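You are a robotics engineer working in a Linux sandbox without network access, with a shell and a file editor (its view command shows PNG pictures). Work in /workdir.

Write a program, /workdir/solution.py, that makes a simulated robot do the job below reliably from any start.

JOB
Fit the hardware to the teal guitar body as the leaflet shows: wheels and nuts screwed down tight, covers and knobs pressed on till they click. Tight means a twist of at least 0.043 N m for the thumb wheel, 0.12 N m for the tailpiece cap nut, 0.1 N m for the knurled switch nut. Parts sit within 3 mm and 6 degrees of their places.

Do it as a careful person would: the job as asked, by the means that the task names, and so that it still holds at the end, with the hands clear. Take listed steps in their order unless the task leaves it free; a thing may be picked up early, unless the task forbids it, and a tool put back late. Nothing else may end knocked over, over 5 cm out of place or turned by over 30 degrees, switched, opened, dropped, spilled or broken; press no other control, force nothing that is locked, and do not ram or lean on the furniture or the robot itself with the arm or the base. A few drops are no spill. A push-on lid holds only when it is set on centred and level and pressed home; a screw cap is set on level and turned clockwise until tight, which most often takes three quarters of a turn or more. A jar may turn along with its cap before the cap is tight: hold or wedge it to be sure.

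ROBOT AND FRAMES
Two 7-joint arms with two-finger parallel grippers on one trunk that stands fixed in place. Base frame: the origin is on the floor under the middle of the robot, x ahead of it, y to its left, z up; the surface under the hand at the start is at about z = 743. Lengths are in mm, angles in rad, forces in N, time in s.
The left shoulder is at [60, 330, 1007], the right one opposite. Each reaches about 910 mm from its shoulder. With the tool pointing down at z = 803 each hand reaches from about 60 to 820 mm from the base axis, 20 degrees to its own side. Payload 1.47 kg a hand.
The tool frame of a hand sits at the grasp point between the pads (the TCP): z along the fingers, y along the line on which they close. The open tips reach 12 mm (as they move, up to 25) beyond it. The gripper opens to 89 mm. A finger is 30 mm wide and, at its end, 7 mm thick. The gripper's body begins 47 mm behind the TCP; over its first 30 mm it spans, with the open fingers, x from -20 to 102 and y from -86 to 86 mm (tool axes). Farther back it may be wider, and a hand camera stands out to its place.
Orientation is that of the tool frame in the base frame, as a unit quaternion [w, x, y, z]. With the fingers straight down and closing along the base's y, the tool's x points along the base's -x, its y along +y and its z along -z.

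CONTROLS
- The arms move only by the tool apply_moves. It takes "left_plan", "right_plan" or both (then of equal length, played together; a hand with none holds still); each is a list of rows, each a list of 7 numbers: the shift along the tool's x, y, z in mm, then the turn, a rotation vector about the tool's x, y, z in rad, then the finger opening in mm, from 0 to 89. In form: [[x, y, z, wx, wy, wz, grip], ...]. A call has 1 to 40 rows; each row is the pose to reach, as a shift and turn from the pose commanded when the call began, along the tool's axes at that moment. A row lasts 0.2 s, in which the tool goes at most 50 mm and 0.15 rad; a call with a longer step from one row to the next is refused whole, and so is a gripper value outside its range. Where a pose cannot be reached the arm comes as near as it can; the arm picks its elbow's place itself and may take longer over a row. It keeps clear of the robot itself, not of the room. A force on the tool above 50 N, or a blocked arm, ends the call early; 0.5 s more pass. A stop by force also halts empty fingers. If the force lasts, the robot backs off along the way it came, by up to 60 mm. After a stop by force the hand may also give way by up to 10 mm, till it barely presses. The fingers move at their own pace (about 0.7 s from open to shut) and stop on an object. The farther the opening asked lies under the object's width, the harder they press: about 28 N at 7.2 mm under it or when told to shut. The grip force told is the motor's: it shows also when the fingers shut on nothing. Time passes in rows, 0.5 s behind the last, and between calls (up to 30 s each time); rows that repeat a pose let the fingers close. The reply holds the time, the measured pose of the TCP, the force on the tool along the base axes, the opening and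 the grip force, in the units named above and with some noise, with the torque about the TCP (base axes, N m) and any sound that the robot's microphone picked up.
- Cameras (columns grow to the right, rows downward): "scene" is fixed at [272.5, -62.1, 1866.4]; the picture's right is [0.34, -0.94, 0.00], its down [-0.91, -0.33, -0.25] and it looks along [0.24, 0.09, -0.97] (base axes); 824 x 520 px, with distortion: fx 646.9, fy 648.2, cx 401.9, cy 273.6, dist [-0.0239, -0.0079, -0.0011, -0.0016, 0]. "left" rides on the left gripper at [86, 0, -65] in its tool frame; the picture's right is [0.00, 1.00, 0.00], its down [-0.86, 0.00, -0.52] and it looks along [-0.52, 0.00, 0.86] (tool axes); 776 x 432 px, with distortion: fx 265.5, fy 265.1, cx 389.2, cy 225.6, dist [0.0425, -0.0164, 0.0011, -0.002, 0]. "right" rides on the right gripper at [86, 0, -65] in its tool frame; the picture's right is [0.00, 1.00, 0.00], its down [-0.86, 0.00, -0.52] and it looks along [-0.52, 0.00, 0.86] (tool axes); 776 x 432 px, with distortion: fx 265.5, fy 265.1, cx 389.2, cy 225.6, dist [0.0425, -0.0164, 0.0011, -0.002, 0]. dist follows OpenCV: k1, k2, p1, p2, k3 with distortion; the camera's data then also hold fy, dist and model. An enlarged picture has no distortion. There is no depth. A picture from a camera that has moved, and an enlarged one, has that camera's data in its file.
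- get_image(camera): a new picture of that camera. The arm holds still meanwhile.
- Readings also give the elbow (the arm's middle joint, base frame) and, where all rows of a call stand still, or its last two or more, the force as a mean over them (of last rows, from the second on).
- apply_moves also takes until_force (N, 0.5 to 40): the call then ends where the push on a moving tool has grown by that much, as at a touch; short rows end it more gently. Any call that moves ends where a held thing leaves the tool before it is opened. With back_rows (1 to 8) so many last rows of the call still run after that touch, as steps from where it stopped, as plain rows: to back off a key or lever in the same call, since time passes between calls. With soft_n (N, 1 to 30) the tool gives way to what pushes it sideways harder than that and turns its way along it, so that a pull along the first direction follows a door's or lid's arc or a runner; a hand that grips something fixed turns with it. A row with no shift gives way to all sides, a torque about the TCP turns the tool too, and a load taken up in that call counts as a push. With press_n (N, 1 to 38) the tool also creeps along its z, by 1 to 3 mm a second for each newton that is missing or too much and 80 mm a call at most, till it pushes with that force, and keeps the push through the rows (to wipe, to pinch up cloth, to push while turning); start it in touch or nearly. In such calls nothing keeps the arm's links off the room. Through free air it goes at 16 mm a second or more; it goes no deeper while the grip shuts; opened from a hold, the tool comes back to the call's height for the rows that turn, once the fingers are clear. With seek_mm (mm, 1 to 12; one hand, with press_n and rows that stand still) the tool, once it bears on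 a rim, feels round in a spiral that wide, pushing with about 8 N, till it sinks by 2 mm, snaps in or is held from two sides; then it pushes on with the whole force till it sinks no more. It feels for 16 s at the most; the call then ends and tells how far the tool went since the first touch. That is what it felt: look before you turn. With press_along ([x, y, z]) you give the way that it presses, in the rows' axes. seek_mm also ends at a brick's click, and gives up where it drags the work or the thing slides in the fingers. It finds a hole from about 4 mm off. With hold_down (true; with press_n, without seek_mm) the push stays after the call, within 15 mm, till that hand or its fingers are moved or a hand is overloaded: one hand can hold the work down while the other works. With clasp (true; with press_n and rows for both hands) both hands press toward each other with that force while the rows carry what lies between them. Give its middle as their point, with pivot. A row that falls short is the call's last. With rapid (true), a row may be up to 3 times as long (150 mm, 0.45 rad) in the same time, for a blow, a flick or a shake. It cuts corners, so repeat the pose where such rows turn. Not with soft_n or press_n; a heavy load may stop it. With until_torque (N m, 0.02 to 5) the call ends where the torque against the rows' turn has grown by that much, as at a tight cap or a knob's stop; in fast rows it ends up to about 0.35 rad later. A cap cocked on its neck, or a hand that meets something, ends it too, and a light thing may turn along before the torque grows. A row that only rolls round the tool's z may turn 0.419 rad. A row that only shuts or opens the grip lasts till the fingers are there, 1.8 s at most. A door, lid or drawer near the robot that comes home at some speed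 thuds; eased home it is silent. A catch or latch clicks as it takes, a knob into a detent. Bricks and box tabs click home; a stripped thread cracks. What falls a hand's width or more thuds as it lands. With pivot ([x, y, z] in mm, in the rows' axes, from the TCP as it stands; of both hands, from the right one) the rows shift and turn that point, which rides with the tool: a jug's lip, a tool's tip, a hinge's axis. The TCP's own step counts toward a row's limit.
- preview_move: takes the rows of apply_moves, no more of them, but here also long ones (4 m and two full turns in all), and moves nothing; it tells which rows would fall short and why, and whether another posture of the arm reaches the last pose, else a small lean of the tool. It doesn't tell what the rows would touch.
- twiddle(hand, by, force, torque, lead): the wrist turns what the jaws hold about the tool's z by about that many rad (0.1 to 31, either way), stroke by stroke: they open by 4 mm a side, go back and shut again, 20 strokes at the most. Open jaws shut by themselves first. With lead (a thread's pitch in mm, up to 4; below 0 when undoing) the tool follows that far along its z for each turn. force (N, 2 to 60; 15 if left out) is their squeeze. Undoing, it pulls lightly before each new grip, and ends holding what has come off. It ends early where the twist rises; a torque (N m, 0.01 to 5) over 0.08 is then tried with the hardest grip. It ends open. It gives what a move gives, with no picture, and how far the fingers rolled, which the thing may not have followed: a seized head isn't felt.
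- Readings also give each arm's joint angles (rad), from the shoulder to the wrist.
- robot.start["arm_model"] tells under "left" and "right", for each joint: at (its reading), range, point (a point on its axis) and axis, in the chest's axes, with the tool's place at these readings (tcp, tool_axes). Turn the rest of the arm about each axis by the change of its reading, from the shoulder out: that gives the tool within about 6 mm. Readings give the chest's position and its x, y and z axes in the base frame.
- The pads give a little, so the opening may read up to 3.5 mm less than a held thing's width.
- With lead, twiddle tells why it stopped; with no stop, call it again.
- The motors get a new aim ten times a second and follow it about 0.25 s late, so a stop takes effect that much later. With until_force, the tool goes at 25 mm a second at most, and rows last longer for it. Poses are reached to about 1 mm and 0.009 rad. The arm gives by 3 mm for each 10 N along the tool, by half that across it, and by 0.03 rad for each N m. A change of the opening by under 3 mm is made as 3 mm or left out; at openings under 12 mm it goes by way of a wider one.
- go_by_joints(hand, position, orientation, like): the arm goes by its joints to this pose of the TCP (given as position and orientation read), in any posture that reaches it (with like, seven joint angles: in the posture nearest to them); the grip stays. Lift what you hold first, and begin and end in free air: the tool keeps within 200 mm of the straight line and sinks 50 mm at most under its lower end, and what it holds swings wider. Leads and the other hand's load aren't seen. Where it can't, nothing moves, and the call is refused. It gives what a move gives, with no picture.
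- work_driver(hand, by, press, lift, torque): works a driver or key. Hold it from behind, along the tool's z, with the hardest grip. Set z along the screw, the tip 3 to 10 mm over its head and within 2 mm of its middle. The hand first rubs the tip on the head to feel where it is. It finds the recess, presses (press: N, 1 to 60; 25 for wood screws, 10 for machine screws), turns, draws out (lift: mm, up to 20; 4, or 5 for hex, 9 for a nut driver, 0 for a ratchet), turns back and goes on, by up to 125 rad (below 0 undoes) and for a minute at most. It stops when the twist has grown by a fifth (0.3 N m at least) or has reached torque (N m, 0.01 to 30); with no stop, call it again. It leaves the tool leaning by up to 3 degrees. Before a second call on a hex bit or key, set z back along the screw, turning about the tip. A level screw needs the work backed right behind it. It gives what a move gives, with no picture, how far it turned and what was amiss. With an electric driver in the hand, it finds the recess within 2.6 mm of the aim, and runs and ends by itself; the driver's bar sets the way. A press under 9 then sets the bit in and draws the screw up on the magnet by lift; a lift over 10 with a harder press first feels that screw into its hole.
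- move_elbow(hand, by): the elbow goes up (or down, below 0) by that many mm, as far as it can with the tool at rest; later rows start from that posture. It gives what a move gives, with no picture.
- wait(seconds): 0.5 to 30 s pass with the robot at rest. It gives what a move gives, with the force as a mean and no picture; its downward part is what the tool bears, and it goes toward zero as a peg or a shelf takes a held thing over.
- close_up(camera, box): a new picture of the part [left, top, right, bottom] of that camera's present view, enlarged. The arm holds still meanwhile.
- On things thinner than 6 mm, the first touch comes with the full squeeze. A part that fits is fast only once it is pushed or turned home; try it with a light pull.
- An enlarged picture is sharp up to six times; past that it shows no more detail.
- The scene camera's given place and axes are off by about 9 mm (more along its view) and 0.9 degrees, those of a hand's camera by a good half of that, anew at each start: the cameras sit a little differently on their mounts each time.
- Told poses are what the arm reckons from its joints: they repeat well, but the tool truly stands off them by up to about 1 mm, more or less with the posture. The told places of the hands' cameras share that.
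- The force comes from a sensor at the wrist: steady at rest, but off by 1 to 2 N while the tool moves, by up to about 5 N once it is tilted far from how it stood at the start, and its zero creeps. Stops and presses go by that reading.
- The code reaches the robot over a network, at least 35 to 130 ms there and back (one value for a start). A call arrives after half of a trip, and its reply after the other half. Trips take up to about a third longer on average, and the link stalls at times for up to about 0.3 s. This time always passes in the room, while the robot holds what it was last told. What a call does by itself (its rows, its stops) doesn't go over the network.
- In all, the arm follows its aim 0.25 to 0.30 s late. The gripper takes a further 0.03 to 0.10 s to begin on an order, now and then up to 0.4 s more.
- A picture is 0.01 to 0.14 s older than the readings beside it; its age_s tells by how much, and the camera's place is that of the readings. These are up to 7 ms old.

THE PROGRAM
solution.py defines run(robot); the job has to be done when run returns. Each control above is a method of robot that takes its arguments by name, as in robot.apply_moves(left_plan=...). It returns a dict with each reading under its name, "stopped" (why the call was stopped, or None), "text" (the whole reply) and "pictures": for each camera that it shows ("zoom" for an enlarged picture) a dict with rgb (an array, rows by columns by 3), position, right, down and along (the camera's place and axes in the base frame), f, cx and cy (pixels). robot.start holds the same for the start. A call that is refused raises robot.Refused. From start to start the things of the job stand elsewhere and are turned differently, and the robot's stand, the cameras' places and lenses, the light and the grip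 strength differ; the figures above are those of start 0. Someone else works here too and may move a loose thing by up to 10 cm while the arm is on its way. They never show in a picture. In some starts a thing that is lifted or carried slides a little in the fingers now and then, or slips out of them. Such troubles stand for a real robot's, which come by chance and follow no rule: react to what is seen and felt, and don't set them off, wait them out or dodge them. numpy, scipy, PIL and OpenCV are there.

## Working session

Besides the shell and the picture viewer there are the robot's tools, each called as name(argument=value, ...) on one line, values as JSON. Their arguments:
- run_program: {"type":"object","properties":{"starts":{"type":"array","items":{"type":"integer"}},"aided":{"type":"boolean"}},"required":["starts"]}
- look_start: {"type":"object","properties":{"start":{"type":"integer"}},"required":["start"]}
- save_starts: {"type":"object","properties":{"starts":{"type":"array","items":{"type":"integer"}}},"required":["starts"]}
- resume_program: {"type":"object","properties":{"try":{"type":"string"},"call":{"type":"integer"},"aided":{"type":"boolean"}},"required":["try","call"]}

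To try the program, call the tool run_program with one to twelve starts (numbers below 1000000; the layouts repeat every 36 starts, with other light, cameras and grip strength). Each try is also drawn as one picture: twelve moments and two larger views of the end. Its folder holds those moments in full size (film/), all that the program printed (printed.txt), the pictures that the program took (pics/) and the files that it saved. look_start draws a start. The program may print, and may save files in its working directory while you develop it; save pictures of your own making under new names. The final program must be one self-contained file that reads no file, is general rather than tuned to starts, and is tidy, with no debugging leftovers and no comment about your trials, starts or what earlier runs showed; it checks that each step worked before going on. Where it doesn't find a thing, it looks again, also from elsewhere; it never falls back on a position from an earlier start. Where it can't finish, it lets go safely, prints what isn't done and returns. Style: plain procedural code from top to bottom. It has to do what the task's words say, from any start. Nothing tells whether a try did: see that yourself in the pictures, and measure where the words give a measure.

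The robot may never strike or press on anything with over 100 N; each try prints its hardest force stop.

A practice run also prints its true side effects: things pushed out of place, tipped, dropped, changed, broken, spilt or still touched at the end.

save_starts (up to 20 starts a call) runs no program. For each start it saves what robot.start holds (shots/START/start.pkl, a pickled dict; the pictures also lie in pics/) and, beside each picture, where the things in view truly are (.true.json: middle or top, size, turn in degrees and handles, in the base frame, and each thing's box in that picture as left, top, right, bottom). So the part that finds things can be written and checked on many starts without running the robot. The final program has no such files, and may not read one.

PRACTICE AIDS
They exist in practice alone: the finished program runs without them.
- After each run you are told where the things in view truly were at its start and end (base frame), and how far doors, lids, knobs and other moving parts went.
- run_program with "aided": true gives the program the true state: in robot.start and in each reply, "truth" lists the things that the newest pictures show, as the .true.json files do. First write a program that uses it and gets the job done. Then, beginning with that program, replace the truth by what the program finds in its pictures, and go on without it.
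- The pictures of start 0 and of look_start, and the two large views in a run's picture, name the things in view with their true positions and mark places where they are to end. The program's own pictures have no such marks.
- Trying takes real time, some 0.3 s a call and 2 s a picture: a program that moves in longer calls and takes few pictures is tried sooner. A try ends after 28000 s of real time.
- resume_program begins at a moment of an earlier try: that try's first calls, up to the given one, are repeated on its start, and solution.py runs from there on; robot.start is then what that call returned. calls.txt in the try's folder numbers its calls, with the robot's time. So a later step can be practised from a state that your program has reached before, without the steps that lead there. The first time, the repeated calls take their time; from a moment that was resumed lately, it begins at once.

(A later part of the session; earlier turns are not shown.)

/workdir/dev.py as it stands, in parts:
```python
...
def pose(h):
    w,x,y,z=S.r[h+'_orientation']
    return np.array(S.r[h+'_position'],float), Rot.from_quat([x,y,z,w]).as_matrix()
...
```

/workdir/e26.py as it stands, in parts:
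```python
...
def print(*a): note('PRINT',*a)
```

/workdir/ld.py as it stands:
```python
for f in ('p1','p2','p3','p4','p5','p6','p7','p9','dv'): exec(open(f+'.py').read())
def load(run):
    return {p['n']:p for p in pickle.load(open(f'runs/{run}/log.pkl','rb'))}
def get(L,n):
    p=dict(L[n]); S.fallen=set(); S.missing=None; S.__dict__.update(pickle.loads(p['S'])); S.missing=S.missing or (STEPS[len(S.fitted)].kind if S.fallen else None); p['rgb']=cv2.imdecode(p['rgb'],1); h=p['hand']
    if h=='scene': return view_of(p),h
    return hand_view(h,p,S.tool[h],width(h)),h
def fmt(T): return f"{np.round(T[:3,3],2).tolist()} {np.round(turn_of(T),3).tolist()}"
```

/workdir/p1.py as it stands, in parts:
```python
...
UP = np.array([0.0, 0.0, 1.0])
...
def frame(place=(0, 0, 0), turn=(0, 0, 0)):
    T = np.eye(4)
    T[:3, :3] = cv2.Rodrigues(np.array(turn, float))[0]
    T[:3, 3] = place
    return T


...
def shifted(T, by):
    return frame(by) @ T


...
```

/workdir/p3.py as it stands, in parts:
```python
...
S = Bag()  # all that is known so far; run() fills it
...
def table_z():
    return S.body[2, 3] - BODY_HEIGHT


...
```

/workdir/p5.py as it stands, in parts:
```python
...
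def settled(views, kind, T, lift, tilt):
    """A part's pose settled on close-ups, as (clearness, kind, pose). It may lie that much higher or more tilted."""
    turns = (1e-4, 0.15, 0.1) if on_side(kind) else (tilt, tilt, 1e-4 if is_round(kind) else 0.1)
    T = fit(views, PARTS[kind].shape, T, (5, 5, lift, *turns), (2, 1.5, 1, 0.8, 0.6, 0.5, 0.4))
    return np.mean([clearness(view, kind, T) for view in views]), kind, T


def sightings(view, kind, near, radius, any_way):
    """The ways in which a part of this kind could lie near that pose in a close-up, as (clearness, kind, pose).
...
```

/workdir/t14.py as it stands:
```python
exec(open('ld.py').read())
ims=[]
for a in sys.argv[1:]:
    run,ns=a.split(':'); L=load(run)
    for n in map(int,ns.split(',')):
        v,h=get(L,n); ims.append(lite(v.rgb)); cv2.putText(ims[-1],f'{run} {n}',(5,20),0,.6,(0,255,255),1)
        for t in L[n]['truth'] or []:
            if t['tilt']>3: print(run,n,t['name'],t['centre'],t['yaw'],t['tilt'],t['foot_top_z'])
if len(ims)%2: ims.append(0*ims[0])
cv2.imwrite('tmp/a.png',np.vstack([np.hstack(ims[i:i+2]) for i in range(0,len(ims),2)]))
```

```bash
cd /workdir && n=$(grep -n "CHECKPOINT 6" runs/036_start41/trace.txt | cut -d: -f1); sed -n "$n,+40p" runs/036_start41/trace.txt | cut -c1-250; grep -h -A0 "ease_down" runs/036_start3[678]/trace.txt | grep ">" | grep "\[8[12]\." | cut -c1-150
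```

```text
CHECKPOINT 6 switch ring 474
475 1069.6 apply_m r travel<park<use<approach [431.0, -330.1, 1270.0] F [-0.5, -0.5, 0.2] M [0.05, -0.08, -0.01] w 46.8 hd -3.14 j3/7 -0.093 0.009 gap 84 
476 1073.1 apply_m l travel<approach<take<take_upright [558.4, 284.4, 822.5] F [-0.7, 0.9, -0.1] M [-0.14, -0.11, -0.03] w 56.7 hd -2.88 j3/7 -0.026 0.635 gap 100 
   > approach switch ring left cost 45 pitch 0.3 opening 47.1 [559.41, 286.21, 755.3] [0.001, 0.0, -0.0]
477 close_up left look<see_again<take<take_upright
   > see_again switch ring change 2.10 clear 0.99 [560.29, 284.34, 755.1] [-0.0, 0.001, -0.0]
478 1074.9 apply_m l settle_on<take<take_upright [560.0, 283.7, 786.6] F [-0.5, 0.7, 0.0] M [-0.1, -0.07, -0.02] w 46.8 hd -2.88 j3/7 -0.077 0.712 gap 106 
479 close_up left look<see_again<take<take_upright
   > see_again switch ring change 0.14 clear 0.99 [560.36, 284.22, 755.12] [-0.0, 0.001, 0.0]
480 1076.0 apply_m l settle_on<take<take_upright [560.0, 283.8, 784.5] F [-0.4, 0.7, 0.1] M [-0.11, -0.05, -0.02] w 46.8 hd -2.88 j3/7 -0.08 0.716 gap 106 
481 1077.2 apply_m l lower<take<take_upright [560.1, 283.6, 778.2] F [-0.1, 0.1, -0.1] M [-0.01, -0.01, 0.02] w 46.8 hd -2.88 j3/7 -0.089 0.726 gap 107 
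482 1078.8 apply_m l pause<set_opening<take<take_upright [560.0, 283.9, 779.0] F [-0.8, 0.4, 2.5] M [0.02, -0.05, 0.01] w 30.4 hd -2.88 j3/7 -0.091 0.728 gap 108 
483 1079.8 apply_m l pause<take<take_upright [560.1, 283.9, 779.0] F [-0.7, 0.3, 2.6] M [0.02, -0.03, 0.01] w 30.4 hd -2.88 j3/7 -0.091 0.728 gap 108 
484 1081.2 apply_m l rise<take<take_upright [559.3, 283.8, 797.6] F [-0.4, 0.6, -0.2] M [-0.09, -0.06, -0.02] w 30.4 hd -2.88 j3/7 -0.065 0.695 gap 104 
485 1086.9 apply_m l travel<bring<seat [621.2, -164.5, 850.8] F [-0.4, 0.7, 0.1] M [-0.1, -0.06, -0.02] w 30.4 hd 2.88 j3/7 0.171 0.667 gap 280 
486 get_image left look<see_body<bring<seat
   > see_body True 0.76 [538.32, -70.74, 784.92] [0.003, -0.002, -0.0]
487 close_up left look<aim<seat
   > aim share 0.75 hand [-3.52, 0.11, 21.38] [-0.036, -0.28, -0.003] body [537.87, -71.25, 784.93] [0.003, -0.002, -0.0] part-on-body [86.26, -93.91, 44.49] [-0.016, 0.059, 2.88]
488 1088.5 apply_m l settle_on<seat [617.0, -164.9, 840.4] F [-0.1, 0.3, -0.5] M [-0.06, -0.04, 0.0] w 30.4 hd 2.88 j3/7 0.155 0.675 gap 287 
489 close_up left look<aim<seat
   > aim share 0.76 hand [-3.53, 0.08, 21.4] [-0.038, -0.283, -0.003] body [537.95, -71.16, 784.93] [0.003, -0.002, -0.0] part-on-body [81.89, -93.61, 34.06] [0.001, 0.009, 2.879]
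490 1089.6 apply_m l settle_on<seat [617.4, -165.7, 837.4] F [-0.5, 0.9, 0.2] M [-0.11, -0.07, -0.02] w 30.4 hd 2.88 j3/7 0.15 0.679 gap 289 
491 1093.2 apply_m l lower<ease_down<seat [618.0, -165.7, 813.3] F [1.9, 0.3, -0.1] M [-0.17, -0.1, -0.02] w 30.4 hd 2.88 j3/7 0.141 0.691 gap 291 stopped in row 13 (left hand): TOUCH
492 1094.0 apply_m l ease_down<seat [618.0, -165.7, 813.3] F [0.8, 1.1, 0.4] M [-0.16, -0.08, -0.03] w 30.4 hd 2.88 j3/7 0.143 0.689 gap 291 
493 1094.8 apply_m l lower<ease_down<seat [618.0, -165.7, 813.3] F [0.5, 1.3, 0.2] M [-0.19, -0.05, -0.03] w 30.4 hd 2.88 j3/7 0.143 0.689 gap 291 
   > ease_down False [82.88, -94.33, 6.97] [-0.002, -0.003, 2.879]
494 1097.4 apply_m l seat [617.8, -165.8, 840.1] F [-0.4, 0.9, 0.1] M [-0.12, -0.05, -0.01] w 30.4 hd 2.88 j3/7 0.148 0.675 gap 289 
495 1098.4 apply_m l settle_on<seat [617.4, -165.0, 839.9] F [-0.2, 1.2, -0.3] M [-0.18, -0.03, -0.02] w 30.4 hd 2.88 j3/7 0.148 0.677 gap 289 
496 close_up left look<aim<seat
   > aim share 0.74 hand [-3.5, 0.14, 21.44] [-0.041, -0.28, -0.004] body [538.31, -71.09, 784.92] [0.003, -0.002, -0.0] part-on-body [81.98, -93.67, 33.53] [-0.002, 0.002, 2.879]
497 1099.5 apply_m l settle_on<seat [617.0, -165.2, 838.0] F [-0.1, 0.9, 0.2] M [-0.13, 0.0, -0.01] w 30.4 hd 2.88 j3/7 0.147 0.677 gap 289 
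498 1100.7 apply_m l settle_on<seat [617.9, -165.3, 837.8] F [-0.3, 0.9, 0.1] M [-0.12, -0.05, -0.01] w 30.4 hd 2.88 j3/7 0.148 0.67 gap 290 
499 1101.9 apply_m l settle_on<seat [617.9, -165.5, 838.1] F [-0.1, 0.7, 0.1] M [-0.11, -0.02, -0.01] w 30.4 hd 2.88 j3/7 0.148 0.67 gap 290 
500 1103.1 apply_m l settle_on<seat [617.6, -165.8, 838.2] F [-0.1, 0.6, 0.0] M [-0.1, -0.01, -0.01] w 30.4 hd 2.88 j3/7 0.147 0.677 gap 289 
501 1106.3 apply_m l lower<ease_down<seat [618.1, -165.6, 813.6] F [1.4, -0.5, 0.8] M [-0.09, -0.03, 0.02] w 30.4 hd 2.88 j3/7 0.138 0.688 gap 291 
   > ease_down False [82.65, -94.41, 7.23] [-0.005, 0.005, 2.878]
502 1108.7 apply_m l seat [616.8, -165.7, 839.6] F [-0.3, 0.4, -0.2] M [-0.06, -0.05, 0.01] w 30.4 hd 2.88 j3/7 0.145 0.675 gap 289 
503 1109.7 apply_m l settle_on<seat [617.2, -165.5, 840.6] F [-0.6, 1.3, -0.1] M [-0.18, -0.08, -0.03] w 30.4 hd 2.88 j3/7 0.145 0.675 gap 289 
504 close_up left look<aim<seat
   > aim share 0.76 hand [-3.58, 0.12, 21.44] [-0.044, -0.281, -0.004] body [538.16, -71.07, 784.92] [0.003, -0.002, -0.0] part-on-body [81.91, -94.16, 34.21] [-0.004, 0.006, 2.879]
   > ease_down True [82.28, -94.13, 3.71] [0.002, 0.002, 2.883]
   > ease_down True [81.97, -94.03, 8.37] [-0.0, -0.003, -2.879]
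   > ease_down True [82.15, -93.72, 4.47] [-0.0, -0.001, -2.882]
   > ease_down True [82.48, -93.83, 7.87] [0.0, -0.002, -2.88]
   > ease_down True [82.05, -94.35, 3.31] [0.003, -0.0, -2.879]
   > ease_down True [81.71, -94.09, 7.42] [-0.0, 0.002, -2.884]
```

```bash
cd /workdir && cat > t61.py <<'E'
exec(open('ld.py').read())
for run,ns in (('038_start38',(173,175)),('036_start38',(377,379)),('038_start48',(172,174)),('036_start43',(376,378)),('036_start41',(477,479))):
    L=load(run)
    for n in ns:
        v,h=get(L,n); part=[q for q in S.loose if q.kind=='switch ring'][0]
        a=settled([v],part.kind,part.pose,0.6,0.04)
        print(run,n,'was',part.pose[:3,3].round(2),'settled',round(a[0],2),a[2][:3,3].round(2),[(round(s,2),T[:3,3].round(2).tolist()) for s,k,T in sightings(v,part.kind,part.pose,7,False)][:3])
        T=shifted(part.pose,(table_z()+15-part.pose[2,3])*UP)
        a=settled([v],part.kind,a[2]@frame((0,0,table_z()+15-a[2][2,3])),0.1,0.004); print('      anchored',round(a[0],2),a[2][:3,3].round(2))
E
python t61.py; python t14.py 038_start49:268 038_start40:242 038_start38:183,175
```

```text
038_start38 173 was [458.06 250.06 755.56] settled 0.99 [459.4  249.54 755.9 ] [(np.float64(0.44), [457.05, 245.65, 748.71]), (np.float64(0.99), [459.44, 249.62, 756.02])]
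      anchored 0.98 [459.26 249.25 755.38]
038_start38 175 was [459.44 249.62 756.02] settled 0.74 [459.28 250.16 756.64] [(np.float64(0.89), [459.03, 249.68, 756.69])]
      anchored 0.77 [458.51 248.63 755.45]
036_start38 377 was [457.96 248.91 755.46] settled 0.97 [458.63 249.84 755.86] [(np.float64(0.42), [454.04, 250.06, 748.71]), (np.float64(0.98), [458.78, 249.84, 756.08])]
      anchored 0.96 [458.32 249.83 755.36]
036_start38 379 was [458.78 249.84 756.08] settled 0.71 [460.1  249.79 756.05] [(np.float64(0.43), [454.14, 248.23, 748.78]), (np.float64(0.83), [459.41, 249.74, 755.92])]
      anchored 0.7 [459.58 249.77 755.39]
038_start48 172 was [496.55 251.28 755.52] settled 0.97 [497.9  251.33 755.91] [(np.float64(0.52), [495.72, 247.9, 748.73]), (np.float64(0.97), [497.95, 251.38, 756.03])]
      anchored 0.96 [497.7  251.11 755.37]
038_start48 174 was [497.95 251.38 756.03] settled 0.8 [498.23 251.92 756.23] [(np.float64(0.88), [497.79, 251.47, 756.05])]
      anchored 0.78 [497.74 251.45 755.41]
036_start43 376 was [509.33 286.83 754.78] settled 0.99 [508.39 286.03 755.15] [(np.float64(0.5), [504.85, 285.41, 748.84]), (np.float64(0.99), [508.61, 286.09, 755.54])]
      anchored 0.99 [508.55 286.07 755.44]
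036_start43 378 was [508.61 286.09 755.54] settled 0.76 [509.63 286.32 755.9 ] [(np.float64(0.31), [504.89, 284.99, 749.11]), (np.float64(0.85), [509.22, 286.22, 755.95])]
      anchored 0.75 [509.37 286.24 755.49]
036_start41 477 was [559.41 286.21 755.3 ] settled 0.99 [560.44 284.39 755.47] [(np.float64(0.28), [556.62, 283.16, 747.45]), (np.float64(0.98), [560.29, 284.34, 755.1])]
      anchored 0.93 [559.98 284.24 754.36]
036_start41 479 was [560.29 284.34 755.1 ] settled 0.86 [560.72 284.33 755.28] [(np.float64(0.39), [556.54, 284.23, 747.74]), (np.float64(0.88), [560.36, 284.22, 755.12])]
      anchored 0.77 [560.08 284.15 754.37]
038_start49 268 switch ring [563.0, 172.0, 786.0] -156.0 180 [785.0, 787.0]
038_start49 268 tailpiece cap nut [539.0, 242.0, 749.0] -91.0 12 [740.0, 758.0]
038_start38 183 switch ring [461.0, 249.0, 757.0] -101.0 32 [746.0, 768.0]
```

View /workdir/tmp/a.png

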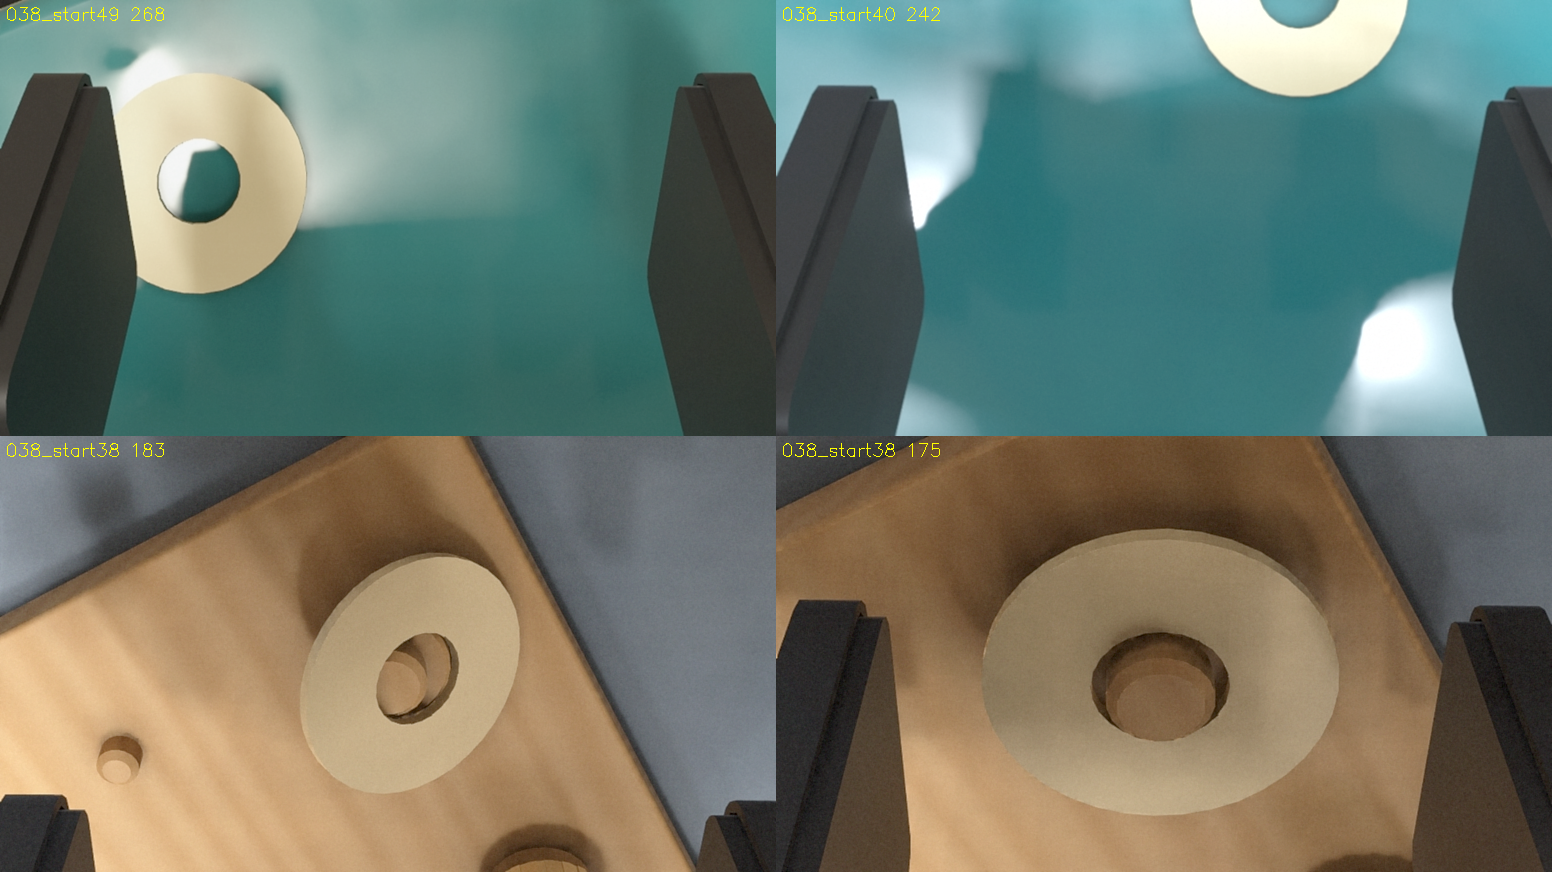

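```bash
cd /workdir && mkdir -p old3 && cp p?.py log.py old3/ && cat ed2.py chk.py mk && awk 'length>120{print FILENAME":"FNR": "length}' p?.py | tr '\n' ' '; python -m pyflakes --version; python -m pycodestyle --version
```

```text
def edit(f,pairs):
    s=open(f).read()
    for a,b in pairs:
        assert s.count(a)==1,(f,a,s.count(a))
        s=s.replace(a,b)
    open(f,'w').write(s)
import symtable,builtins,sys
src=open('solution.py').read(); top=symtable.symtable(src,'s','exec'); names={s.get_name() for s in top.get_symbols() if s.is_assigned() or s.is_imported() or s.is_namespace()}; used=set()
def walk(t):
    for s in t.get_symbols():
        if s.is_referenced() and (s.is_global() or t is top):
            used.add(s.get_name())
            if s.get_name() not in names and not hasattr(builtins,s.get_name()): print('undefined',s.get_name(),'in',t.get_name())
        if t is not top and s.is_local() and s.is_assigned() and not s.is_referenced() and s.get_name()!='_' and not any(s.get_name() in c.get_identifiers() for c in t.get_children()): print('unused local',s.get_name(),'in',t.get_name())
    for c in t.get_children(): walk(c)
walk(top); print('unused globals',names-used)
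#!/bin/bash
cd /workdir; cat p1.py p2.py p3.py p4.py $(ls p5.py p6.py p7.py 2>/dev/null) p9.py "$@" > solution.py && python3 -m py_compile solution.py
p1.py:168: 130 p1.py:283: 128 p2.py:125: 122 p2.py:145: 123 p3.py:34: 123 p3.py:171: 127 p3.py:252: 123 p3.py:374: 123 p3.py:385: 134 p4.py:40: 121 p4.py:103: 125 p4.py:105: 123 p4.py:132: 127 p5.py:26: 122 p5.py:27: 122 p5.py:153: 132 p5.py:180: 125 p5.py:203: 126 p5.py:251: 128 p5.py:277: 126 p6.py:39: 128 p6.py:65: 122 p6.py:82: 121 p6.py:126: 122 p6.py:256: 121 p6.py:296: 127 p7.py:39: 130 p9.py:114: 121 
python3.13: No module named pyflakes
python3.13: No module named pycodestyle
```

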